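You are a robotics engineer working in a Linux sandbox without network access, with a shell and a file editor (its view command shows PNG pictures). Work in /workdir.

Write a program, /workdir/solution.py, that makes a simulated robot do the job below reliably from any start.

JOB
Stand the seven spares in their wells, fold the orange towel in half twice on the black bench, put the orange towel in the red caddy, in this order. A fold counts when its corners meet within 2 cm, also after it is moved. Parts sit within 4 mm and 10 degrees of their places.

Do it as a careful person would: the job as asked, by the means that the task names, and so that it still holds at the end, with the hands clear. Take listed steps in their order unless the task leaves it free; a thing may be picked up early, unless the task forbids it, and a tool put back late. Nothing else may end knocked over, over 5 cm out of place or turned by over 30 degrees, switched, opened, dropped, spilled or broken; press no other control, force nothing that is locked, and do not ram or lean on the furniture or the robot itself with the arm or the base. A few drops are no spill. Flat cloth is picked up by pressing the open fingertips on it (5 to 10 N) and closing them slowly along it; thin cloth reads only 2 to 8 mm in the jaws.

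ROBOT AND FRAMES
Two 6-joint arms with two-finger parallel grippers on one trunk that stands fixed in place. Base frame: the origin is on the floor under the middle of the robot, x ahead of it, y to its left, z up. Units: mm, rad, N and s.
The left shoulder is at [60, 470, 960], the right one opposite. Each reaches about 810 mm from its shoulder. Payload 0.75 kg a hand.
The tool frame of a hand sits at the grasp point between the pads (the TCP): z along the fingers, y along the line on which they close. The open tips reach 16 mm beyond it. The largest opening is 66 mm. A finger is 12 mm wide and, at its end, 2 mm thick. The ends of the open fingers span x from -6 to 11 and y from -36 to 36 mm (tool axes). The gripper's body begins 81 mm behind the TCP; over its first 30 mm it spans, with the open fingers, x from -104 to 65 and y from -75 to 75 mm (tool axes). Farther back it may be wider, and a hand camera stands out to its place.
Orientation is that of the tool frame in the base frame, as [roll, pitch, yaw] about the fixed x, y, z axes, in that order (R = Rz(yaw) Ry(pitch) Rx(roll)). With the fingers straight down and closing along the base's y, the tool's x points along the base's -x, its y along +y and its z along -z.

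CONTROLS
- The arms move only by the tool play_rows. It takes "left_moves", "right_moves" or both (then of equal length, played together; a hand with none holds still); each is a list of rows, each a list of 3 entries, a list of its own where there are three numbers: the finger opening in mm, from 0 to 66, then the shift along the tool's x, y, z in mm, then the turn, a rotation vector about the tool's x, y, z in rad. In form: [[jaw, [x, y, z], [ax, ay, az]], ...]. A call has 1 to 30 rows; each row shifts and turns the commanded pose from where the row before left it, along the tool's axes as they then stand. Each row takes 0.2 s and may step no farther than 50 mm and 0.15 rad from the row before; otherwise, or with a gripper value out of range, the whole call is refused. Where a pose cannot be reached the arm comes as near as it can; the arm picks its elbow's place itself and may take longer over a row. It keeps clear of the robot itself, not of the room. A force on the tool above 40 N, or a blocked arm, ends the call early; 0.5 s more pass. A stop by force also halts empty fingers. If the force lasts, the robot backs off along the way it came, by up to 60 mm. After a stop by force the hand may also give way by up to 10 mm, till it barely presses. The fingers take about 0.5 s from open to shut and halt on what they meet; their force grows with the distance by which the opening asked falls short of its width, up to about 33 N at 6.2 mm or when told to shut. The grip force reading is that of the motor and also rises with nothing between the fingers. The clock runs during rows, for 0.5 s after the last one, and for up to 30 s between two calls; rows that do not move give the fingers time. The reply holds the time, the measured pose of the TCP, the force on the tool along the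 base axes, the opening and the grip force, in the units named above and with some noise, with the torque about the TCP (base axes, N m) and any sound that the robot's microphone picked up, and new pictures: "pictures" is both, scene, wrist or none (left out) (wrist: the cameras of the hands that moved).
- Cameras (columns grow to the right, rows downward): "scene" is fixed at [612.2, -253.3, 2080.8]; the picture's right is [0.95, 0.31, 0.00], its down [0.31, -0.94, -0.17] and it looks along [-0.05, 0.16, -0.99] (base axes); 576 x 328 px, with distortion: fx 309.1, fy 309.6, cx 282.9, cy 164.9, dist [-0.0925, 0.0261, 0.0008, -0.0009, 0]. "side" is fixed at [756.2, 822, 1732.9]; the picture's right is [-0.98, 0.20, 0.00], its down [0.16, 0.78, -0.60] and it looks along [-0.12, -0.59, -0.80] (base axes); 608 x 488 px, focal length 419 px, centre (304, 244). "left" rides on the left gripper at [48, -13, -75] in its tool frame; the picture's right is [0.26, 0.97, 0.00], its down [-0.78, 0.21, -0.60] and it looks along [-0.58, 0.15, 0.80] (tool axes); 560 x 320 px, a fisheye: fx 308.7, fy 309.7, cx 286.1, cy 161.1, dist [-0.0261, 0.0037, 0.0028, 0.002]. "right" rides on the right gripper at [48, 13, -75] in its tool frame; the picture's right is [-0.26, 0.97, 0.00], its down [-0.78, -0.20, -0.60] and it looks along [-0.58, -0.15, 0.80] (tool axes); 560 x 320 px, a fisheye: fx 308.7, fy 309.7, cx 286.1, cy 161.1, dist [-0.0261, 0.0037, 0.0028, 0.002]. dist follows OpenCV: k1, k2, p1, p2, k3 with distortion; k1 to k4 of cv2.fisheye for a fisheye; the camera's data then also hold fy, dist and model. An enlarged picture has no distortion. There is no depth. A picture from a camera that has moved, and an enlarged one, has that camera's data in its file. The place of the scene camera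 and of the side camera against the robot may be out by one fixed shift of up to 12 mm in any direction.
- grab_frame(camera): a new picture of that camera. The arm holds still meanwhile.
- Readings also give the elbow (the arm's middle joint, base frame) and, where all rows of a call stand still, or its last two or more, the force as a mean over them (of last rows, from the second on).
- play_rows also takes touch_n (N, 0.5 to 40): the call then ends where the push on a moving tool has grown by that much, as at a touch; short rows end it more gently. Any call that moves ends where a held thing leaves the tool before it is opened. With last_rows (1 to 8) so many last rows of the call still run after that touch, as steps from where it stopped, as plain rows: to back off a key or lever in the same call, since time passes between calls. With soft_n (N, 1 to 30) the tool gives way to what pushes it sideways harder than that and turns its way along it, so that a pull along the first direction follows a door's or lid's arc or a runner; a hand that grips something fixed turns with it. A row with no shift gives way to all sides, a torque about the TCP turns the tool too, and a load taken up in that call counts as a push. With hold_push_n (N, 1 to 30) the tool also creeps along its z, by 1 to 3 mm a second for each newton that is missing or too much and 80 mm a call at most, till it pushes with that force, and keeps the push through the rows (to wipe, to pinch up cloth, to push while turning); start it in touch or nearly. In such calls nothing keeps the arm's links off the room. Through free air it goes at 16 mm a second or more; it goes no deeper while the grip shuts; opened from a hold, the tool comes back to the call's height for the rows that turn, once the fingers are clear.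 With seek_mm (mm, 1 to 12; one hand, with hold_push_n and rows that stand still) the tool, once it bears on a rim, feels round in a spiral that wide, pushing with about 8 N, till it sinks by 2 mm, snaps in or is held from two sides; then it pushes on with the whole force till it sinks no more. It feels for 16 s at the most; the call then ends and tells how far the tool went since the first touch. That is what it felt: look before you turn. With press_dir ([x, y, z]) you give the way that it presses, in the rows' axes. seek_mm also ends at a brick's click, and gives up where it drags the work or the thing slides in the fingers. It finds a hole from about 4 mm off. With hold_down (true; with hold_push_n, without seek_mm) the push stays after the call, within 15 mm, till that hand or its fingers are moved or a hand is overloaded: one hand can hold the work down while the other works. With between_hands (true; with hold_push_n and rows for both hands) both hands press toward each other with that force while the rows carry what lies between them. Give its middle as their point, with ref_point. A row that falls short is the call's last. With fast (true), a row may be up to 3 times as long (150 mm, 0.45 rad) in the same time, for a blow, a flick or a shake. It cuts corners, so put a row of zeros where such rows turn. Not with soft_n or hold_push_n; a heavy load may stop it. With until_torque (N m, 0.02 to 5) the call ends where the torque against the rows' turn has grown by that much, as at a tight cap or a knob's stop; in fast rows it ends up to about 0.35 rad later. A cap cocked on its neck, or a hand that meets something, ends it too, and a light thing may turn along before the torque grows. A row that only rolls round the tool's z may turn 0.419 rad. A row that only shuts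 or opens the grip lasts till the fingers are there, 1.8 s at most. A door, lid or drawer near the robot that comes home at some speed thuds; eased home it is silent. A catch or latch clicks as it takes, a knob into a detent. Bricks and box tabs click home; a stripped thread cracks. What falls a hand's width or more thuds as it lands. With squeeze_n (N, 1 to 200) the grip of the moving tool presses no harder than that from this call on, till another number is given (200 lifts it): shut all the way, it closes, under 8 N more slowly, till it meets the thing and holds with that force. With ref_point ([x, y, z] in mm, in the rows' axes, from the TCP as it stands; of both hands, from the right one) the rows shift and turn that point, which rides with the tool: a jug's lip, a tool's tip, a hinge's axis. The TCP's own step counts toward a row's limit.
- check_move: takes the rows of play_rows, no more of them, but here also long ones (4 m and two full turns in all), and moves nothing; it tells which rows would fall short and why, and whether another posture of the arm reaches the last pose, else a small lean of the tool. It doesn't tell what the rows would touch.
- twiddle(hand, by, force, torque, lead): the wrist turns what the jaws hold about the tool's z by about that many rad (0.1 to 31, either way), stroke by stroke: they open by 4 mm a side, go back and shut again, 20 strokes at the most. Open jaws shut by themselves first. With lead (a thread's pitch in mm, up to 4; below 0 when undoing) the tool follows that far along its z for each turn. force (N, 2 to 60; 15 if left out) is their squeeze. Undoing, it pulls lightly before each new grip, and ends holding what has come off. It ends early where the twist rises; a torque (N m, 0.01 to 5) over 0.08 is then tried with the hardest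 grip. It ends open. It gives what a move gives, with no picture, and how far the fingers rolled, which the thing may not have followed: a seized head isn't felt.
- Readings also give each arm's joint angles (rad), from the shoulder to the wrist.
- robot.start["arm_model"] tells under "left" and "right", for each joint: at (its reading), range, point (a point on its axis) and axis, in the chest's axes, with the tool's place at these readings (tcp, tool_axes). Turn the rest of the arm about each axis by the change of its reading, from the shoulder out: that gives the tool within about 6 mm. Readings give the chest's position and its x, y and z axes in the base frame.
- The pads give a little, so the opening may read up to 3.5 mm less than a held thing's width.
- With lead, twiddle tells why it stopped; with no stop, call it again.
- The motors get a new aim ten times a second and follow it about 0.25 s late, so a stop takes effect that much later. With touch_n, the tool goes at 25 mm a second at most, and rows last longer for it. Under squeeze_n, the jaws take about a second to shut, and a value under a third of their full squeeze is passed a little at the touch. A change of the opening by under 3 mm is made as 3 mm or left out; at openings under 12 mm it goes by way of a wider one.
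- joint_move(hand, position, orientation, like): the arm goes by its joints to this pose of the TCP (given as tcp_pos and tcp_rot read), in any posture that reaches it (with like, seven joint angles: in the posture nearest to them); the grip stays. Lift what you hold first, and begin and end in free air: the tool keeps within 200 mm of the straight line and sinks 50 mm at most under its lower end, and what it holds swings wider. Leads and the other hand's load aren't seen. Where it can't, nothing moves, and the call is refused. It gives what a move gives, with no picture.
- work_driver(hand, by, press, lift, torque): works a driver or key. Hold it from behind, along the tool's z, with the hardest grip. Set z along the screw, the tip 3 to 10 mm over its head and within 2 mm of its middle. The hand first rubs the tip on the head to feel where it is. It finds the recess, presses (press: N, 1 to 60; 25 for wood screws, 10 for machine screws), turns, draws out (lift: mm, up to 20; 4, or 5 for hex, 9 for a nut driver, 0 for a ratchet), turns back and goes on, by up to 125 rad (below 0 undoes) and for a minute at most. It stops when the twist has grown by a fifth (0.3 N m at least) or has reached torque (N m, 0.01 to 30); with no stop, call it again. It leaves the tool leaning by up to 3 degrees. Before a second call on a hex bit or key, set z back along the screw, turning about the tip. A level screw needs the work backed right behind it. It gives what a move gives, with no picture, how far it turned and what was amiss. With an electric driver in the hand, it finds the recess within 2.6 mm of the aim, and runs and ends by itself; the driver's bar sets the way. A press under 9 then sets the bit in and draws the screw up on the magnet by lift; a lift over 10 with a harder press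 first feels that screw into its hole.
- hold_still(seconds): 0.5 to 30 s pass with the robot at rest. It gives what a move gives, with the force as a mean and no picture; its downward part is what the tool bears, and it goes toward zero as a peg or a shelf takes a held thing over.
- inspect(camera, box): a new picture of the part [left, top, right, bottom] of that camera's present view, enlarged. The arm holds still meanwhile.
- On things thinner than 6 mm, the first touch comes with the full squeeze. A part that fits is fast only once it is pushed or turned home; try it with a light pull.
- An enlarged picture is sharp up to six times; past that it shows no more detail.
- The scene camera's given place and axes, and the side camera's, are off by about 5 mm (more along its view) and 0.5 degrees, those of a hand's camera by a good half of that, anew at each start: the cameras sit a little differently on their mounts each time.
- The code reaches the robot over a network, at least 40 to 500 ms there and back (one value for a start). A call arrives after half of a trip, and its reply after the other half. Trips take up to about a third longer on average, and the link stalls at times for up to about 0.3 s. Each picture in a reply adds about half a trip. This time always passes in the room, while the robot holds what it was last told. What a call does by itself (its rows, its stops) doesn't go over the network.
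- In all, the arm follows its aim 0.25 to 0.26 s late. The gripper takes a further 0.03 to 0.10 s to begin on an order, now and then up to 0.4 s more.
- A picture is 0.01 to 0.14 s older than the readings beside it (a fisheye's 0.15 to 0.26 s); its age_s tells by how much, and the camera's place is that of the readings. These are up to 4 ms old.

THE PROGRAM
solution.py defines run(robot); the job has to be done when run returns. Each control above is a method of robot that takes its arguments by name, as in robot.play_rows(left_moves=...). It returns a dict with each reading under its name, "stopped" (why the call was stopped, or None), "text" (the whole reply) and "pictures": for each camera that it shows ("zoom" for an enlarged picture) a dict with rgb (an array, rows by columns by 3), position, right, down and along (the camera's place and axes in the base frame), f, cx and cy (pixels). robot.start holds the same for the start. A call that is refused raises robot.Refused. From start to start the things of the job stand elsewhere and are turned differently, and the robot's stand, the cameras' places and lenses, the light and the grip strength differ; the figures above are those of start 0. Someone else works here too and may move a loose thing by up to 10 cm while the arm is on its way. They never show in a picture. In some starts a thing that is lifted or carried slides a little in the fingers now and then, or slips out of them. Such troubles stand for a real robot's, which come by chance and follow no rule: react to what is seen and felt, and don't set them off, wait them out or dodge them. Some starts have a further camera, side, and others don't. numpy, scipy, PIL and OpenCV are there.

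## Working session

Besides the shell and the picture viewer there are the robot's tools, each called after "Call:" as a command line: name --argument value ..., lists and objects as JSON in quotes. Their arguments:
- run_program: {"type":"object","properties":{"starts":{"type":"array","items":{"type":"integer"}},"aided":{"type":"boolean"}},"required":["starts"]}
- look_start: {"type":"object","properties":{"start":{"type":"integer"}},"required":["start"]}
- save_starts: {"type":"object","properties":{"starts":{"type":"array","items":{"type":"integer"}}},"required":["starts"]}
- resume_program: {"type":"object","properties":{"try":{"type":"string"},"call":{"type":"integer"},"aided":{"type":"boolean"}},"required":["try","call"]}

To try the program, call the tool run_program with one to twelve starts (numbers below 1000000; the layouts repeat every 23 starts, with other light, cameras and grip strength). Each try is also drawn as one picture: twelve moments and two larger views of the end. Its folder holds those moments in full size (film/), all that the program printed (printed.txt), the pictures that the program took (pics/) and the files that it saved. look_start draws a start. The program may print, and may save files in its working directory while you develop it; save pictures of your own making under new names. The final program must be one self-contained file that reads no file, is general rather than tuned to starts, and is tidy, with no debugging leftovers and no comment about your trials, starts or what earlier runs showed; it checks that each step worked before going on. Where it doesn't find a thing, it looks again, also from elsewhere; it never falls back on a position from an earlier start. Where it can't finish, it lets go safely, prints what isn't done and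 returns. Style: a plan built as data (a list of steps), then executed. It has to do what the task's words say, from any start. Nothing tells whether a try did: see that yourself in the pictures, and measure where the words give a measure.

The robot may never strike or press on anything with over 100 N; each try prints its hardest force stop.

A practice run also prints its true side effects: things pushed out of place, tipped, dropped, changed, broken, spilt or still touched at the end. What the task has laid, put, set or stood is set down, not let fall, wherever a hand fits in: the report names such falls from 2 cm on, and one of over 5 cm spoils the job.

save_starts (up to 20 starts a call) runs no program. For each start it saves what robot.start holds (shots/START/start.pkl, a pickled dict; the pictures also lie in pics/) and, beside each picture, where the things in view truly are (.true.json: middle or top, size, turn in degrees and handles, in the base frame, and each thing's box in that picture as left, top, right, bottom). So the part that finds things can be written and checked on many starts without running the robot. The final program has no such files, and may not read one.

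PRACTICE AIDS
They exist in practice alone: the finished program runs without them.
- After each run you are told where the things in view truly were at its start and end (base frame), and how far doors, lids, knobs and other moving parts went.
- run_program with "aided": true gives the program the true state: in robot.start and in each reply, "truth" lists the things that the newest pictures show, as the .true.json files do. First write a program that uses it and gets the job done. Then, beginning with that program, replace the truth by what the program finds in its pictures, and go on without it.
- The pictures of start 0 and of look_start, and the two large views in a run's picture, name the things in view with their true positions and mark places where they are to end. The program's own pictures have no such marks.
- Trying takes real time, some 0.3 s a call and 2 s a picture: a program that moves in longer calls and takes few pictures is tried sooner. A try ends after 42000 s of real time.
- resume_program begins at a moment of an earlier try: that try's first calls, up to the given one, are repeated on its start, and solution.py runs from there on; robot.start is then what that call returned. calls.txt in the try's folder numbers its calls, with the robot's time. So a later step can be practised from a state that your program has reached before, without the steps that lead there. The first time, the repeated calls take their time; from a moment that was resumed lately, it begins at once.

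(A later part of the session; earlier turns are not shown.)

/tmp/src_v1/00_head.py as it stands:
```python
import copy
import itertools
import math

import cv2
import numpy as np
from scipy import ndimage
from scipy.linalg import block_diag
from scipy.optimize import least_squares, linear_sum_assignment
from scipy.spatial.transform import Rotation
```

```bash
cd /workdir && ls && wc -l src/*.py && cat mk.sh n.sh && cat src/88_cloth_handling.py src/90_towel.py src/95_plan.py
```

```text
__pycache__
dev
mk.sh
n.sh
pics
runs
shots
solution.py
src
start0
view
    15 src/00_head.py
   168 src/10_geometry.py
   143 src/20_edges.py
   104 src/30_caddy.py
   148 src/35_spares.py
   138 src/37_spotting.py
   151 src/38_cloth.py
    43 src/40_fingers.py
    62 src/50_kinematics.py
   126 src/60_survey.py
   301 src/70_rig.py
   148 src/80_scene.py
   138 src/82_stock.py
   128 src/84_hops.py
   308 src/86_handling.py
   102 src/88_cloth_handling.py
   147 src/90_towel.py
    43 src/95_plan.py
  2413 total
#!/bin/bash
cd /workdir; cat src/*.py dev/x_base.py dev/$1 > solution.py; echo "$2" >> solution.py; python3 -m py_compile solution.py
#!/bin/bash
d=$(ls -d /workdir/runs/${1:-}* | tail -1); echo $d; sed 's/  */ /g' $d/notes.txt | cut -c1-${2:-170}; tail -3 $d/printed.txt | cut -c1-200
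rm -f /workdir/view/a.png; b=$(basename $d); cd /workdir/dev; python3 show.py ${b%%_*} ${b##*start}
# ---------------------------------------------------------------- handling cloth

TIP = FINGER_SECTIONS[0, 0]
LEAST_CLOTH = 1.2  # the opening under which the jaws hold no cloth
PINCH_JAW, PINCH_PUSH = 36.0, 7.0
SCOOP_ROLL, CLAMP_ROLL, SCOOP_DEPTH = 0.9, 0.75, 30.0


def tips_at(point, facing, roll=0.0, pitch=0.0, aside=0.0):
    """The tool pose with the fingertips at a point, swung to the left of facing by roll and along it by pitch."""
    R = turn(facing * roll) @ hand_axes(heading(facing), facing * pitch)
    return Pose(point - R @ [0, aside, TIP] + UP * 5 * abs(math.sin(pitch)), R)


def first_in_reach(arm, routes):
    """The first of these lists of poses that the arm takes with ease, or else the easiest."""
    routes = list(routes)
    eases = [min(arm.ease(*route), 0.05) for route in routes]
    note("reach", arm.name, int(np.argmax(eases)), max(eases))
    if max(eases) < -0.05:
        raise Mishap(f"the towel is out of the {arm.name} arm's reach")
    return routes[int(np.argmax(eases))]


def find_end(view, corners, inward, thickness, reach):
    """An end of the towel in a picture: its near and its far corner, given about where they are."""
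    near, far = corners
    edges = []
    for start, end, cloth in ((near + 8 * inward, near + 90 * inward, far), (far + 8 * inward, far + 90 * inward, near),
                              (near + 8 * unit(far - near), far - 8 * unit(far - near), near + inward)):
        side = (start, end) if np.cross(end - start, cloth - start)[2] > 0 else (end, start)
        edges.append(cloth_side(view, *side, thickness, reach))
    if None in edges:
        raise Mishap("the towel isn't where it was seen")
    found = np.array([crossing(edge, edges[2]) for edge in edges[:2]])
    tag(what="end", corners=found)
    note("end", view.source[0], found[:, :2].ravel(), (found - corners)[:, :2].ravel())
    return found


def sight_end(work, arm, corners, inward, thickness):
    """Looks with the hand's camera where exactly an end of the towel is."""
    work.rig.park(*[other for other in work.rig.arms if other is not arm])
    target, arm.jaw = corners.mean(axis=0) + 60 * inward, OPEN
    facing = unit(inward + arm.outward(target))
    pose, = first_in_reach(arm, ([aimed(arm, target + 320 * UP - back * facing, target)] for back in range(130, 400, 20)))
    work.rig.swing(arm, pose, rest=2)
    return find_end(work.rig.look(arm), corners, inward, thickness, 16)


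def pinch(work, goals):
    """Presses the open fingertips on the flat cloth at these poses and closes them slowly along it."""
    rig = work.rig
    for arm in goals:
        arm.jaw = PINCH_JAW
    rig.follow({arm: arm.swing_to(arm.raised(goal, 150)) for arm, goal in goals.items()})
    rig.lines({arm: [goal.shifted(UP * 18)] for arm, goal in goals.items()}, rest=2)
    rig.settle({arm: goal.shifted(UP * 18) for arm, goal in goals.items()}, 1.5, 2)
    rig.lines({arm: [arm.goal.shifted(-UP * 16)] for arm in goals}, 40.0, touching=True)
    rig.play({arm: [None] * 8 for arm in goals}, hold_push_n=PINCH_PUSH, squeeze_n=200)
    note("pressed", [(goal.inverse() * arm.pose).p for arm, goal in goals.items()])
    jaws = [*np.linspace(PINCH_JAW, 0, 10), 0, 0]
    rig.play({arm: [None] * len(jaws) for arm in goals}, jaws, hold_push_n=PINCH_PUSH)
    rig.grip(list(goals), 0.0)
    note("pinched", [((goal.inverse() * arm.pose).p, arm.width) for arm, goal in goals.items()])
    rig.lines({arm: [arm.pose.shifted(UP * 20)] for arm in goals}, 50.0)
    check_cloth(*goals)


def check_cloth(*arms):
    for arm in arms:
        if arm.width < LEAST_CLOTH:
            raise Mishap(f"the {arm.name} hand has no hold of the towel")
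        arm.least_width = LEAST_CLOTH


def scoop(work, arm, edge, inward, facing):
    """Slides one finger under the cloth's edge at a point and clamps it; returns how far in the fingertips are."""
    rig, side, arm.jaw = work.rig, np.sign(np.cross(facing, inward)[2]), OPEN

    def lower_finger(depth, height, pitch):
        return tips_at(edge + depth * inward + height * UP, facing, side * SCOOP_ROLL, pitch, -side * (OPEN / 2 + 1))

    high, low, down, under, clamp = first_in_reach(arm, (
        [lower_finger(-15, height, pitch) for height in (150, 14, 4)] + [lower_finger(SCOOP_DEPTH, 0, pitch)]
        + [tips_at(edge + (SCOOP_DEPTH + 8) * inward + 12 * UP, facing, side * CLAMP_ROLL, pitch, -side * 3)]
        for pitch in np.arange(0, 0.5, 0.05)))
    rig.swing(arm, high)
    rig.line(arm, low)
    rig.line(arm, arm.goal.nudged(down.minus(arm.pose)), 40.0, touching=True)
    rig.press(arm, 2, 6)
    note("scoop down", arm.pose.p - down.p)
    rig.line(arm, arm.goal.shifted(at_height(under.p - arm.pose.p, 0)), 60.0, touching=True, **arm.bearing_down(2))
    note("scoop in", arm.pose.p - under.p)
    start, parts = arm.goal, np.minimum(np.arange(1, 11) / 8, 1)
    rig.play({arm: [arm.command(start.toward(clamp, min(1.1 * part, 1))) for part in parts]}, list(OPEN * (1 - parts)),
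             squeeze_n=200)
    note("clamped", arm.pose.p - clamp.p, arm.width)
    check_cloth(arm)
    return at_height(arm.pose(TIP * UP) - edge, 0)


# ---------------------------------------------------------------- folding and stowing the towel

OPEN_TOWEL, HALF_TOWEL, QUARTER_TOWEL = (400.0, 248.0), (395.0, 124.0), (200.0, 124.0)
PINCH_FROM_END = 45.0
GRIP_FROM_EDGE = 50.0


def lies_as(towel, size):
    """Whether the towel's outline is a neat rectangle of about this length and width."""
    return abs(towel.length - size[0]) < 22 and np.all(np.abs(towel.widths - size[1]) < 18) and towel.misfit < 1500


def folding_place(work):
    """Where on the bench the middle of the first fold is to lie: between the arms and clear of the caddy."""
    top, between = work.top, np.mean([arm.link.shoulder for arm in work.arms], axis=0)
    place = at_height(between + 400 * top.across, work.bench)
    place += top.across * max((top.corners[0] - place) @ top.across + 180, 0)
    return place + top.along * max(between[1] + 10 - place[1], np.max((caddy_corners(work.caddy) - place) @ top.along) + 245)


def fold_along(work):
    """Lifts the towel by its middle line, so that its halves hang together, and lays it down again."""
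    rig, (left, right), across, along = work.rig, work.arms, work.top.across, work.top.along
    find_towel(work)
    towel = work.towel
    if lies_as(towel, HALF_TOWEL):
        return
    if not lies_as(towel, OPEN_TOWEL):
        raise Unfinished("the towel doesn't lie flat")
    signs, holds, routes = {left: -1, right: 1}, {}, {}
    for arm, corners in ((left, towel.corners[[3, 2]]), (right, towel.corners[:2])):
        inward = signs[arm] * towel.along
        holds[arm] = sight_end(work, arm, corners, inward, CLOTH).mean(axis=0) + PINCH_FROM_END * inward
    for arm, sign in signs.items():
        hold, inward = holds[arm], sign * towel.along
        end = folding_place(work) - sign * along * (length(holds[left] - holds[right]) / 2 + 2)
        routes[arm] = first_in_reach(arm, (
            [tips_at(hold + CLOTH * UP, inward, 0, pitch), tips_at(hold + 170 * UP - 3 * inward, inward, 0, pitch)]
            + [tips_at(end + ahead * across + height * UP, sign * along, sign * roll * part, pitch) for ahead, height, part in
               ((-175, 155, 0), (-90, 70, 0.5), (-22, 14, 1), (0, 8, 1), (25, 25, 1), (25, 150, 0))]
            for pitch in np.arange(0, 1, 0.05) for roll in np.arange(0.6, -0.01, -0.1)))
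    pinch(work, {arm: route[0] for arm, route in routes.items()})
    rig.lines({arm: route[1:2] for arm, route in routes.items()})
    note("up", left.width, right.width)
    rig.lines({arm: route[2:3] for arm, route in routes.items()})
    rig.lines({arm: route[3:6] for arm, route in routes.items()}, touching=True)
    rig.grip([left, right], 20.0)
    rig.lines({arm: route[6:] for arm, route in routes.items()})
    find_towel(work)
    if not lies_as(work.towel, HALF_TOWEL):
        raise Mishap("the towel's long edges don't meet")


def fold_across(work):
    """Takes the halved towel by its left end, draws it straight and lays that end on the other."""
    rig, arm = work.rig, work.arms[0]
    find_towel(work)
    towel, along, across = work.towel, work.towel.along, work.towel.across
    if lies_as(towel, QUARTER_TOWEL):
        return
    if not lies_as(towel, HALF_TOWEL):
        raise Unfinished("the towel doesn't lie in half")
    near, far = sight_end(work, arm, towel.corners[[3, 2]], -along, 2 * CLOTH)
    edge = near + GRIP_FROM_EDGE * unit(far - near)
    grip = edge + scoop(work, arm, edge, -along, across) - near
    depth, inset = -(near + grip - edge) @ along, grip @ across
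    room = np.max((caddy_corners(work.caddy) - towel.corners[0]) @ along) + 200
    drag = along * max(room, 20 - towel.corners[0, 1], 30)
    rig.line(arm, tips_at(near + grip + drag + 20 * UP, across, -0.7), 90.0)
    corners = towel.corners[:2] + drag
    near, far = find_end(rig.zoom(np.vstack([corners, corners + 90 * along]), margin=50), corners, along, 2 * CLOTH, 35)
    end = near + inset * across
    route = first_in_reach(arm, (
        [tips_at(end + back * along + height * UP, across, roll, pitch) for back, height, roll in
         ((290, 100, -0.3), (200, 175, 0), (110, 100, 0), (depth + 3, 40, 0), (depth - 11, 20, 0), (-25, 36, 0), (0, 140, 0))]
        for pitch in np.arange(0, 0.6, 0.03)))
    rig.lines({arm: route[:3]})
    rig.lines({arm: route[3:5]}, 60.0, touching=True)
    note("laid", depth, inset, arm.pose.p - route[4].p, arm.width)
    rig.grip([arm], PINCH_JAW)
    rig.line(arm, route[5], 40.0)
    rig.line(arm, route[6])
    find_towel(work)
    if not lies_as(work.towel, QUARTER_TOWEL):
        raise Mishap("the towel's ends don't meet")


def in_caddy(work):
    """Whether all of the towel lies in the caddy's compartment."""
    corners = work.caddy.inverse()(work.towel.corners)[:, :2]
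    return bool(np.all((corners > -CADDY_HALF - 4) & (corners < [CADDY_HALF[0] + 4, RACK_EDGE + 4])))


def square_corners(work):
    """Pushes the layers at the folded towel's open end flush with the fingers' flat side."""
    rig = work.rig
    find_towel(work)
    towel, floor = work.towel, CADDY_FLOOR * in_caddy(work)
    pointing = work.caddy.R @ [1, -1, 0] if in_caddy(work) else -towel.along - towel.across
    corner = towel.corners[np.argmax(towel.corners @ pointing)]
    inward, aside = (axis * np.sign(axis @ (towel.middle - corner)) for axis in (towel.along, towel.across))
    arm = min(work.arms, key=lambda arm: arm.radius(corner))
    facing, arm.jaw = inward * np.sign(inward @ arm.outward(corner)), 0.0
    high, low, pushed = first_in_reach(arm, (
        [tips_at(corner + 14 * aside + depth * inward + (floor + height) * UP, facing, 0, pitch)
         for depth, height in ((-22, 130), (-22, 8), (9, 8))] for pitch in np.arange(0, 0.8, 0.04)))
    rig.swing(arm, high)
    rig.line(arm, low, 80.0)
    rig.line(arm, arm.goal.nudged(pushed.minus(arm.pose)), 25.0, touching=True)
    note("squared", arm.pose.p - pushed.p)
    rig.lines({arm: [low, high]})
    find_towel(work)


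def stow_towel(work):
    """Takes the folded towel by its open end, carries it over the spares and lays it in the caddy the same way up."""
    rig, arm = work.rig, rack_arm(work)
    check_caddy(work)
    find_towel(work)
    towel, along, across = work.towel, work.towel.along, work.towel.across
    if not lies_as(towel, QUARTER_TOWEL):
        raise Unfinished("the towel isn't folded")
    if in_caddy(work):
        return
    near, far = sight_end(work, arm, towel.corners[:2], along, 4 * CLOTH)
    edge = near + GRIP_FROM_EDGE * unit(far - near)
    scoop(work, arm, edge, along, across)
    rig.lines({arm: [tips_at(edge + ahead * along + height * UP, across, roll) for ahead, height, roll in
                     ((40, 30, 0.6), (110, 150, 0.6), (110, 215, 0.6))]}, 70.0)
    ahead, facing, end = work.caddy.R[:, 0], work.caddy.R[:, 1], work.caddy([25, -46, CADDY_FLOOR])
    route = first_in_reach(arm, (
        [tips_at(end + x * ahead + height * UP, facing, max(roll * part, least)) for x, height, part, least in
         ((-125, 305, 1, 0.5), (-135, 200, 1, 0.5), (-150, 155, 1, 0.5), (-100, 95, 1, 0.4), (-30, 35, 1, 0), (0, 14, 1, 0),
          (50, 30, 0.3, 0), (50, 130, 0, 0))] for roll in np.arange(0.6, -0.3, -0.03)))
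    rig.follow({arm: arm.swing_to(tips_at(edge + 60 * along + 310 * UP, across, 0.6), route[0])}, 110.0)
    show(work, arm.pose.p - UP * 90, 160)
    rig.lines({arm: route[1:4]}, 70.0)
    rig.lines({arm: route[4:6]}, 70.0, touching=True)
    show(work, end - ahead * 50, 130)
    rig.grip([arm], 44.0)
    rig.line(arm, route[6], 50.0)
    rig.line(arm, route[7])
    find_towel(work)
    if not (in_caddy(work) and lies_as(work.towel, QUARTER_TOWEL)):
        raise Mishap("the towel doesn't lie folded in the caddy")


# ---------------------------------------------------------------- the plan

TRIES = 10
Step = collections.namedtuple("Step", "what action arguments", defaults=[()])

PLAN = [
    Step("find the red caddy", find_caddy),
    Step("find the bench and the towel", find_bench),
    Step("calibrate the arms by the caddy", calibrate_arms),
    *[Step(f"stand the {name} in its well", seat_spare, (name,)) for name in SPARES],
    Step("check that all spares stand in their wells", check_seats),
    Step("fold the towel in half along its length", fold_along),
    Step("fold the towel in half across", fold_across),
    Step("square the towel's corners", square_corners),
    Step("put the towel in the caddy", stow_towel),
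    Step("square the towel's corners in the caddy", square_corners),
]


def carry_out(work, step):
    """Does a step; after a mishap, frees the hands and tries it again."""
    for attempt in range(TRIES):
        try:
            if attempt:
                free_hands(work)
            return step.action(work, *step.arguments)
        except (Mishap, work.rig.robot.Refused) as mishap:
            note("MISHAP", step.what, mishap)
            print(f"While trying to {step.what}: {mishap}")
    raise Unfinished(f"it went wrong {TRIES} times")


def run(robot):
    work = Workplace(robot)
    for index, step in enumerate(PLAN):
        try:
            carry_out(work, step)
        except Unfinished as reason:
            print(f"Stopped: {reason}. Not done: {'; '.join(step.what for step in PLAN[index:])}.")
            return
    print("The job is done.")
```

Call:
resume_program --try "030_start57" --call 485 --aided true

```text
start 57: the program ran to its end; ended at 746 s after 18 calls; force stops 0; side effects: none; picture: runs/032_start57/film.png
truly, at the start (base frame, mm): grease pot middle [566.0, 523.0, 763.0], turned 147.0 degrees; small descaler bottle middle [474.0, 415.0, 781.0], turned -117.0 degrees; yellow thermostat carton middle [655.0, 282.0, 774.0], turned -20.0 degrees; drain valve middle [536.0, 438.0, 767.0], turned -95.0 degrees; anode rod middle [433.0, 334.0, 787.0], turned -82.0 degrees; sealant stick middle [549.0, 342.0, 775.0], turned 52.0 degrees; blue lamp carton middle [484.0, 287.0, 766.0], turned 25.0 degrees; orange towel middle [526.0, 26.0, 743.0], its own corners [[421.0, -187.0, 742.0], [672.0, -158.0, 744.0], [625.0, 237.0, 742.0], [383.0, 210.0, 742.0]], 97% lying open; black bench top [651.0, 5.0, 739.0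], turned -88.0 degrees; red caddy top [527.0, -395.0, 743.0], turned -88.0 degrees
truly, at the end (base frame, mm): grease pot middle [663.0, -243.0, 767.0], turned 43.0 degrees; small descaler bottle middle [609.0, -245.0, 785.0], turned 170.0 degrees; yellow thermostat carton middle [562.0, -246.0, 778.0], turned -88.0 degrees; drain valve middle [515.0, -247.0, 771.0], turned -179.0 degrees; anode rod middle [470.0, -248.0, 791.0], turned -156.0 degrees; sealant stick middle [427.0, -250.0, 779.0], turned -21.0 degrees; blue lamp carton middle [383.0, -251.0, 770.0], turned 1.0 degrees; orange towel middle [526.0, 26.0, 743.0], its own corners [[421.0, -187.0, 742.0], [672.0, -158.0, 744.0], [625.0, 237.0, 742.0], [383.0, 210.0, 742.0]], 97% lying open; black bench top [651.0, 5.0, 739.0], turned -88.0 degrees; red caddy top [527.0, -394.0, 743.0], turned -88.0 degrees; red caddy middle [526.0, -358.0, 754.0], turned -88.0 degrees
While trying to fold the towel in half along its length: the towel isn't where it was seen
While trying to fold the towel in half along its length: the towel isn't where it was seen
UNFINISHED fold the towel in half along its length it went wrong 2 times
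```

```bash
cd /workdir && ./n.sh; cat src/00_head.py src/10_geometry.py src/20_edges.py src/38_cloth.py
```

```text
/workdir/runs/032_start57
[485] STEP fold the towel in half along its length
[488] towel [ 425.1 -187.2 680.7 -157.9 631.4 243.4 393.9 216.7] 404.57 [257.2 239. ] 48.00
[488] TRUE ((421 -187 2) (672 -158 4) (625 237 2) (383 210 2)) 0.97 gaps (253 244 398 399 471 468)
[488] reach left 0 0.05
[490] end left [387.6 212.9 630.6 241.8] [-6.3 -3.7 -0.8 -1.6]
[491] reach right 1 0.05
[493] MISHAP fold the towel in half along its length the towel isn't where it was seen
[498] towel [ 425.2 -187.1 680.5 -157.9 631.3 243.4 393.6 216.5] 404.50 [257. 239.3] 8.00
[498] TRUE ((421 -187 2) (672 -158 4) (625 237 2) (383 210 2)) 0.97 gaps (253 244 398 399 471 468)
[498] reach left 0 0.05
[500] end left [387.6 213. 630.2 242. ] [-6. -3.5 -1.2 -1.4]
[501] reach right 1 0.05
[503] MISHAP fold the towel in half along its length the towel isn't where it was seen
[503] UNFINISHED it went wrong 2 times
While trying to fold the towel in half along its length: the towel isn't where it was seen
While trying to fold the towel in half along its length: the towel isn't where it was seen
UNFINISHED fold the towel in half along its length it went wrong 2 times
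0 wall 25.783339738845825
import collections
import contextlib
import copy
import functools
import itertools
import math
import re

import cv2
import numpy as np
from scipy import ndimage
from scipy.linalg import block_diag
from scipy.optimize import least_squares, linear_sum_assignment
from scipy.spatial.transform import Rotation

# ---------------------------------------------------------------- geometry

UP = np.array([0.0, 0.0, 1.0])


def turn(vector):
    """Rotation matrix of a rotation vector."""
    return cv2.Rodrigues(np.asarray(vector, float))[0]


def turn_of(matrix):
    """Rotation vector of a rotation matrix."""
    return Rotation.from_matrix(matrix).as_rotvec()


def about_z(angle):
    c, s = math.cos(angle), math.sin(angle)
    return np.array([[c, -s, 0.0], [s, c, 0.0], [0.0, 0.0, 1.0]])


def unit(v):
    v = np.asarray(v, float)
    return v / (np.linalg.norm(v, axis=-1, keepdims=True) + 1e-12)


def length(v):
    return float(np.linalg.norm(v))


def wrap(angle, period=2 * math.pi):
    return (angle + period / 2) % period - period / 2


def heading(v):
    return math.atan2(v[1], v[0])


def level(angle):
    """Horizontal unit vector with this heading."""
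    return np.array([math.cos(angle), math.sin(angle), 0.0])


def at_height(point, z):
    return np.array([point[0], point[1], z], float)


class Pose:
    """A rigid transform: position p in mm and rotation matrix R."""

    def __init__(self, p=(0, 0, 0), R=None):
        self.p = np.array(p, float)
        self.R = np.eye(3) if R is None else np.array(R, float)

    def __mul__(self, other):
        return Pose(self.R @ other.p + self.p, self.R @ other.R)

    def __call__(self, points):
        return np.asarray(points, float) @ self.R.T + self.p

    def inverse(self):
        return Pose(-self.R.T @ self.p, self.R.T)

    def shifted(self, by):
        return Pose(self.p + by, self.R)

    def nudged(self, six):
        """Shifted by six[:3] and turned about its own origin by six[3:], in the outer axes."""
        return Pose(self.p + six[:3], turn(six[3:]) @ self.R)

    def minus(self, other):
        """The nudge that takes the other pose to this one."""
        return np.concatenate([self.p - other.p, turn_of(self.R @ other.R.T)])

    def toward(self, other, part):
        return self.nudged(other.minus(self) * part)


class View:
    """A picture with its lens and the pose of its camera."""

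    def __init__(self, picture):
        self.rgb = np.ascontiguousarray(picture["rgb"])
        axes = np.column_stack([picture["right"], picture["down"], picture["along"]])
        self.pose = Pose(picture["position"], Rotation.from_matrix(axes).as_matrix())
        self.focal = np.array([picture["f"], picture.get("fy", picture["f"])], float)
        self.centre = np.array([picture["cx"], picture["cy"]], float) - 0.5
        self.model = picture.get("model")
        self.dist = np.array(picture.get("dist", np.zeros(5)), float)
        self.size = np.array(self.rgb.shape[1::-1])

    def lens(self, local):
        """Pixels of points given in the camera's axes."""
        x, y, z = np.moveaxis(np.asarray(local, float), -1, 0)
        k = self.dist
        if self.model == "fisheye":
            r = np.hypot(x, y) + 1e-9
            angle = np.arctan2(r, z)
            a2 = np.minimum(angle, 1.6) ** 2
            scale = angle * (1 + a2 * (k[0] + a2 * (k[1] + a2 * (k[2] + a2 * k[3])))) / r
            u, v = x * scale, y * scale
        else:
            z = np.maximum(z, 1e-3)
            u, v = x / z, y / z
            if self.model:
                r2 = np.minimum(u * u + v * v, 4.0)
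                scale = 1 + r2 * (k[0] + r2 * (k[1] + r2 * k[4]))
                u, v = (u * scale + 2 * k[2] * u * v + k[3] * (r2 + 2 * u * u),
                        v * scale + k[2] * (r2 + 2 * v * v) + 2 * k[3] * u * v)
        return np.stack([u, v], -1) * self.focal + self.centre

    def pixels(self, points):
        return self.lens((np.asarray(points, float) - self.pose.p) @ self.pose.R)

    def rays(self, pixels):
        flat = ((np.asarray(pixels, float) - self.centre) / self.focal).reshape(-1, 1, 2)
        if self.model == "fisheye":
            flat = cv2.fisheye.undistortPoints(flat, np.eye(3), self.dist[:4])
        elif self.model:
            flat = cv2.undistortPoints(flat, np.eye(3), self.dist)
        local = np.column_stack([flat.reshape(-1, 2), np.ones(len(flat))])
        return unit(local @ self.pose.R.T).reshape(np.shape(pixels)[:-1] + (3,))

    def on_plane(self, pixels, z):
        """Where the rays through these pixels meet the level plane at height z."""
        rays = self.rays(pixels)
        return self.pose.p + rays * ((z - self.pose.p[2]) / rays[..., 2:])

    def holds(self, pixels, margin=0):
        return np.all((pixels >= margin) & (pixels <= self.size - 1 - margin), axis=-1)


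def per_view(function):
    """Keeps with a picture what the function makes of it."""
    @functools.wraps(function)
    def remembered(view, *arguments):
        known, key = vars(view).setdefault("known", {}), (function.__name__, *arguments)
        if key not in known:
            known[key] = function(view, *arguments)
        return known[key]
    return remembered


def stitched(views):
    """One picture out of several enlarged ones from a camera that stands still."""
    whole = copy.copy(views[0])
    whole.focal = np.mean([view.focal for view in views], axis=0)
    corners = np.array([(corner - view.centre) / view.focal for view in views for corner in (0, view.size - 1)])
    whole.centre = -corners.min(axis=0) * whole.focal
    whole.size = np.ceil(np.ptp(corners, axis=0) * whole.focal).astype(int)
    total = np.zeros((*whole.size[::-1], 4), np.float32)
    for view in views:
        scale = whole.focal / view.focal
        weight = np.outer(*[np.minimum(np.arange(n), np.arange(n)[::-1]) for n in view.size[::-1]]) ** 2.0
        layer = np.dstack([view.rgb * weight[..., None], weight]).astype(np.float32)
        total += cv2.warpAffine(layer, np.column_stack([np.diag(scale), whole.centre - scale * view.centre]),
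                                tuple(whole.size.tolist()))
    covered = total[..., 3:] > 0
    whole.rgb = np.where(covered, total[..., :3] / np.maximum(total[..., 3:], 1e-9), 0).round().astype(np.uint8)
    whole.hidden = cv2.dilate((~covered).astype(np.uint8), np.ones((13, 13)))
    return whole


def sample(image, pixels):
    """Bilinear samples of an image at a 2-D array of pixels."""
    pixels = np.asarray(pixels, np.float32)
    return cv2.remap(image, pixels[..., 0], pixels[..., 1], cv2.INTER_LINEAR, borderMode=cv2.BORDER_REPLICATE)


# ---------------------------------------------------------------- fitting outlines to pictures

GAMMA = 1.8


@per_view
def tones(view):
    """The picture as lightness and two colour contrasts, in nearly linear light."""
    r, g, b = np.moveaxis((((np.arange(256, dtype=np.float32) + 12) / 255) ** GAMMA)[view.rgb], -1, 0)
    return cv2.GaussianBlur(np.dstack([(r + g + b) / 3, 0.8 * (r - g), 0.4 * (r + g) - 0.8 * b]), (0, 0), 0.7)


def step_power(step, light):
    """How clearly a step in the tones stands out from the grain, from 0 to 1."""
    grey = 255 * light ** (1 / GAMMA)
    power = np.maximum(step * grey / (GAMMA * light) - 0.8, 0) * 100 / (grey + 30)
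    return power / (power + 4.0)


def redness(rgb):
    """How much of each pixel is the caddy's red, from 0 to 1."""
    r, g, b = np.moveaxis(cv2.GaussianBlur(rgb, (0, 0), 0.8).astype(np.float32), -1, 0)
    return np.clip(((r - np.maximum(g, b) - 0.8 * np.maximum(g - b, 0)) / (r + 25) - 0.08) / 0.15, 0, 1)


def in_sight(view, pixels, margin=3):
    """Which pixels lie in the picture and aren't hidden by the fingers."""
    ok = view.holds(pixels, margin)
    hidden = getattr(view, "hidden", None)
    if hidden is not None:
        at = np.clip(np.round(pixels), 0, view.size - 1).astype(int)
        ok &= hidden[at[..., 1], at[..., 0]] == 0
    return ok


def line_edge(a, b, step):
    a, b = np.asarray(a, float), np.asarray(b, float)
    n = max(1, int(round(length(b - a) / step)))
    return a + np.outer((np.arange(n) + 0.5) / n, b - a), np.tile(unit(b - a), (n, 1))


def ring_edge(centre, radius, step):
    a = np.linspace(0, 2 * math.pi, max(8, int(2 * math.pi * radius / step)), endpoint=False)
    return (centre + radius * np.column_stack([np.cos(a), np.sin(a), 0 * a]),
            np.column_stack([-np.sin(a), np.cos(a), 0 * a]))


def joined(edges):
    return tuple(np.concatenate(column) for column in zip(*edges))


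class EdgeProbe:
    """The steps in a picture found across a model's projected edges."""

    CHOICES = 4

    def __init__(self, view, points, tangents, reach):
        pixels = view.pixels(points)
        along = unit(view.pixels(points + 0.2 * tangents) - pixels)
        self.seen = in_sight(view, pixels)
        self.origin, self.normal = pixels, np.column_stack([-along[:, 1], along[:, 0]])
        offsets = np.arange(-reach - 1.5, reach + 1.6, 0.5)
        grid = pixels[:, None] + self.normal[:, None] * offsets[:, None]
        strips = [sample(tones(view), grid + along[:, None] * s) for s in (-1.5, 0.0, 1.5)]
        profile = sum(strips) / 3
        across = np.linalg.norm(profile[:, 2:] - profile[:, :-2], axis=-1)
        aslant = np.linalg.norm(strips[2] - strips[0], axis=-1)[:, 1:-1] / 3
        before, here, after = across[:, :-2], across[:, 1:-1], across[:, 2:]
        peak = (here >= before) & (here > after) & in_sight(view, grid[:, 2:-2])
        power = peak * step_power(here - 1.2 * aslant[:, 1:-1], profile[:, 2:-2, 0])
        best = np.argsort(-power, axis=1)[:, :self.CHOICES]
        fine = offsets[2:-2] + 0.25 * (after - before) / np.maximum(2 * here - before - after, 1e-6)
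        self.offset = np.clip(np.take_along_axis(fine, best, 1), -reach - 1, reach + 1)
        self.power = np.take_along_axis(power, best, 1) * self.seen[:, None]

    def gaps(self, pixels):
        return np.sum((pixels - self.origin) * self.normal, axis=1)

    def pull(self, pixels, blur):
        """For each point, the offset that the steps near it ask for, and how firmly."""
        weight = self.power * np.exp(-0.5 * ((self.offset - self.gaps(pixels)[:, None]) / blur) ** 2)
        best = np.argmax(weight, axis=1)[:, None]
        return np.take_along_axis(self.offset, best, 1)[:, 0], np.take_along_axis(weight, best, 1)[:, 0]


class Fit:
    """The pose that lays a model's edges on the steps in a picture.

    edges(eye) gives the model's points and tangents as seen from a place in the model's axes.
    freedom holds, column by column, one standard deviation of each nudge that the anchor may take.
    """

    PROBE = np.array([0.01, 0.01, 0.01, 1e-4, 1e-4, 1e-4])

    def __init__(self, view, edges, anchor, freedom, reaches=(8, 4, 2.5), guess=None):
        x = np.linalg.lstsq(freedom, (guess or anchor).minus(anchor), rcond=None)[0]
        for reach in reaches:
            pose = anchor.nudged(freedom @ x)
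            points, tangents = edges(pose.inverse()(view.pose.p))
            probe = EdgeProbe(view, pose(points), tangents @ pose.R.T, reach)
            for blur in (reach * 0.6, reach * 0.4, reach * 0.3):
                pose = anchor.nudged(freedom @ x)
                pixels = view.pixels(pose(points))
                goal, weight = probe.pull(pixels, blur)
                gap = probe.gaps(pixels)
                slope = np.column_stack([probe.gaps(view.pixels(pose.nudged(step)(points))) - gap
                                         for step in np.diag(self.PROBE)]) / self.PROBE
                firm = slope.T * weight / (2 * blur) ** 2
                self.firmness, self.push = firm @ slope, firm @ (goal - gap)
                normal = np.eye(len(x)) + freedom.T @ self.firmness @ freedom
                step = np.linalg.solve(normal, freedom.T @ self.push - x)
                x = x + step
        self.view, self.pose = view, anchor.nudged(freedom @ x)
        self.push = self.push - self.firmness @ freedom @ step
        self.share = float(probe.seen.mean())
        self.score = float(weight.sum() / max(probe.seen.sum(), 20))
        self.spread = freedom @ np.linalg.inv(normal) @ freedom.T
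        self.strain = length(x)


def loose(x=0.0, y=0.0, z=0.0, tilt=0.0, spin=0.0):
    """Freedom for a Fit: standard deviations in mm and rad along the base axes."""
    sigma = np.array([x, y, z, tilt, tilt, spin])
    return np.diag(sigma)[:, sigma > 0]


def best_nudge(view, image, points, weights, anchor, freedom, rounds=6, count=400):
    """Random search for the pose at which the weighted samples of an image at a model's points sum highest."""
    random = np.random.default_rng(0)
    arms, size = points @ anchor.R.T, freedom.shape[1]
    mean, root = np.zeros(size), 1.3 * np.eye(size)
    for _ in range(rounds):
        x = mean + random.standard_normal((count, size)) @ root.T
        x[0] = mean
        six = x @ freedom.T
        moved = anchor.p + six[:, None, :3] + arms @ Rotation.from_rotvec(six[:, 3:]).as_matrix().transpose(0, 2, 1)
        pixels = view.pixels(moved)
        score = (sample(image, pixels) * in_sight(view, pixels)) @ weights - 0.002 * np.sum(x * x, axis=1)
        elite = x[np.argsort(-score)[:count // 12]]
        mean, root = elite.mean(axis=0), np.linalg.cholesky(1.3 * np.cov(elite.T) + 1e-6 * np.eye(size))
    return anchor.nudged(freedom @ mean)


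# ---------------------------------------------------------------- the bench and the towel in pictures

BENCH_SIZE = np.array([680.0, 1180.0])
TOWEL_LENGTH, TOWEL_WIDTH = 400.0, 250.0
STRIPE_FROM_END = 50.0
CLOTH = 4.0  # what a layer adds to the height


class Plan:
    """A level grid of points, to see a picture as if from straight above."""

    def __init__(self, frame, half, step):
        self.frame, self.step, self.low = frame, step, -np.array(half, float)
        x, y = np.meshgrid(*[np.arange(-h, h + step / 2, step) for h in half])
        self.points = frame(np.dstack([x, y, 0 * x]))

    def of(self, view, image):
        pixels = view.pixels(self.points)
        return (sample(image, pixels).T * in_sight(view, pixels, 1).T).T

    def place(self, cells):
        cells = np.reshape(cells, (-1, 2))
        return self.frame(np.column_stack([cells * self.step + self.low, np.zeros(len(cells))]))

    def at(self, image, points):
        return sample(image, (self.frame.inverse()(points)[None, :, :2] - self.low) / self.step)[0]

    def disc(self, radius):
        size = 2 * int(radius / self.step) + 1
        return cv2.getStructuringElement(cv2.MORPH_ELLIPSE, (size, size))


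class Outline:
    """Four corners, counterclockwise from the near right one; the long sides are the near and the far one."""

    def __init__(self, corners):
        self.corners = np.array(corners, float)
        self.middle = self.corners.mean(axis=0)
        a, b, c, d = self.corners
        self.along = unit(c + d - a - b)
        self.across = np.cross(self.along, UP)
        self.length = float((c + d - a - b) @ self.along / 2)
        self.widths = np.array([b - a, c - d]) @ self.across

    @classmethod
    def rectangle(cls, frame, size):
        return cls(frame(np.column_stack([-CORNER_SIGNS * size / 2, np.zeros(4)])))

    @classmethod
    def around(cls, points, away):
        """The least rectangle round the points, with its near side opposite to the direction away."""
        middle, sides, angle = cv2.minAreaRect(points[:, :2].astype(np.float32))
        across = level(math.radians(angle + 90 * (sides[0] > sides[1])))
        frame = Pose(at_height(middle, points[0, 2]), about_z(heading(across * np.sign(across @ away))))
        return cls.rectangle(frame, sorted(sides))

    def sides(self):
        return zip(self.corners, np.roll(self.corners, -1, axis=0))

    def depth(self, points):
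        """How far inside the points lie; negative outside."""
        inward = np.cross(UP, unit(np.roll(self.corners, -1, axis=0) - self.corners))
        return np.min(np.asarray(points) @ inward.T - np.sum(self.corners * inward, axis=1), axis=-1)


def largest_blob(mask):
    _, labels, stats, _ = cv2.connectedComponentsWithStats(mask.astype(np.uint8), connectivity=4)
    return labels == 1 + (np.argmax(stats[1:, cv2.CC_STAT_AREA]) if len(stats) > 1 else 0)


@per_view
def orangeness(view):
    """How much of each pixel is the towel's orange, from 0 to 1."""
    r, g, b = np.moveaxis(balanced(view) + 0.12, -1, 0)
    hue = (g - b) / np.maximum(r - b, 1e-3)
    glaring = view.rgb[..., 0] > 0.92 * max(np.percentile(view.rgb[::3, ::3, 0], 99.5), 210)
    return ramp((g - b) / g, 0.06, 0.2) * ramp(hue, 0.22, 0.34) * np.maximum(ramp(hue, 0.9, 0.75), glaring)


def spot_bench(view, caddy):
    """The bench's top: the rectangle of its size, with the caddy on it, whose sides lie best on edges."""
    light = np.log(view.rgb.mean(axis=2, dtype=np.float32) + 20)
    best = (-np.inf, None)
    for angle in np.radians(np.arange(-25, 25.1, 0.5)):
        plan = Plan(caddy * Pose(R=about_z(angle)), BENCH_SIZE - CADDY_HALF, 5.0)
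        picture, total, middle = plan.of(view, light), 0, []
        for flat, size, low in zip((picture, picture.T), BENCH_SIZE, plan.low):
            steps = np.clip((flat[:, 2:] - flat[:, :-2]) * (flat[:, 2:] * flat[:, :-2] > 0), -0.2, 0.2).sum(axis=0)
            span = int(size / plan.step)
            score = steps[:-span] - 0.5 * ndimage.minimum_filter1d(steps, 7)[span:]
            total += score.max()
            middle.append(low + (np.argmax(score) + 1) * plan.step + size / 2)
        best = max(best, (total, plan.frame * Pose([*middle, 0])), key=lambda b: b[0])
    return Outline.rectangle(best[1], BENCH_SIZE)


def cloth_side(view, start, end, thickness, reach):
    """The towel's border near the line from start to end, with the cloth to its left: its two ends, or None."""
    along, middle = unit(end - start), (start + end) / 2
    outward = np.cross(along, UP)
    height = thickness if (view.pose.p - middle) @ outward < 0 else min(thickness / 3, 5)
    plan = Plan(Pose(middle + UP * height, about_z(heading(outward))), (reach + 4, length(end - start) / 2), 0.5)
    orange = cv2.blur(plan.of(view, 2 * orangeness(view) - 1), (1, 5))[::4]
    sums = np.cumsum(orange, axis=1)
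    step = (2 * sums[:, 8:-8] - sums[:, :-16] - sums[:, 16:]) / 16
    clear = step.max(axis=1) > 0.62
    stations, offsets = np.linspace(0, 1, len(step))[clear], np.argmax(step, axis=1)[clear] * 0.5 - reach
    if clear.mean() < 0.25:
        return None
    line = np.array([0, np.median(offsets)])
    for width in (8, 4, 2, 2):
        line = np.polyfit(stations, offsets, 1, w=1 / (1 + ((offsets - np.polyval(line, stations)) / width) ** 2))
    return start + outward * line[1], end + outward * line.sum()


def crossing(first, second):
    (a, b), (c, d) = first, second
    return a + (b - a) * np.cross(c - a, d - c)[2] / np.cross(b - a, d - c)[2]


def spot_towel(view, bench):
    """The outline of the towel, open or folded, in an overview; None if there is none."""
    plan = Plan(Pose(bench.middle + 5 * UP, about_z(heading(bench.across))), BENCH_SIZE / 2 + 20, 2.0)
    orange = plan.of(view, orangeness(view) * (balanced(view)[..., 0] > 1.15)) > 0.5
    solid = cv2.morphologyEx(cv2.medianBlur(orange.astype(np.uint8), 5), cv2.MORPH_CLOSE, plan.disc(16))
    body = largest_blob(cv2.morphologyEx(solid, cv2.MORPH_OPEN, plan.disc(40)))
    if not body.any() or not solid[body].all():
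        return None
    rough = Outline.around(plan.place(np.argwhere(body)[:, ::-1]) - 5 * UP, bench.across + 0.3 * bench.along)
    outline = rough
    for reach in (45, 12):
        sides = [(a + 10 * unit(b - a), b - 10 * unit(b - a)) for a, b in outline.sides()]
        sides = [cloth_side(view, *side, 4e5 / (rough.length * rough.widths[0]), reach) or side for side in sides]
        outline = Outline([crossing(sides[i - 1], sides[i]) for i in range(4)])
    inside = outline.depth(plan.points)
    cloth = largest_blob(solid)
    outline.misfit = float(np.sum(cloth & (inside < -6)) + np.sum(~cloth & (inside > 6))) * plan.step ** 2
    return outline


def roughness(view, towel, points):
    """How much the shading tells of wrinkles round these points of the open towel."""
    plan = Plan(Pose(towel.middle + 4 * UP, about_z(heading(towel.across))), (150, 225), 2.0)
    plain = cv2.erode((plan.of(view, orangeness(view)) > 0.9).astype(np.float32), plan.disc(6))
    light = plan.of(view, np.log(view.rgb[..., :2].mean(axis=2, dtype=np.float32) + 10))
    fine, broad = (cv2.GaussianBlur(light * plain, (0, 0), blur) / (cv2.GaussianBlur(plain, (0, 0), blur) + 1e-6)
                   for blur in (2, 7))
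    shade = cv2.GaussianBlur(np.abs(fine - broad) * plain, (0, 0), 3)
    return plan.at(cv2.GaussianBlur(cv2.dilate(shade, plan.disc(24)), (0, 0), 4), points) / np.percentile(shade, 99.5)

Traceback (most recent call last):
  File "/workdir/dev/show.py", line 13, in <module>
    mont(ims[:24],4,'/workdir/view/a.png',labels=lab)
    ~~~~^^^^^^^^^^^^^^^^^^^^^^^^^^^^^^^^^^^^^^^^^^^^^
  File "/workdir/dev/mont.py", line 4, in mont
    h=max(i.shape[0] for i in ims); w=max(i.shape[1] for i in ims)
ValueError: max() iterable argument is empty
```

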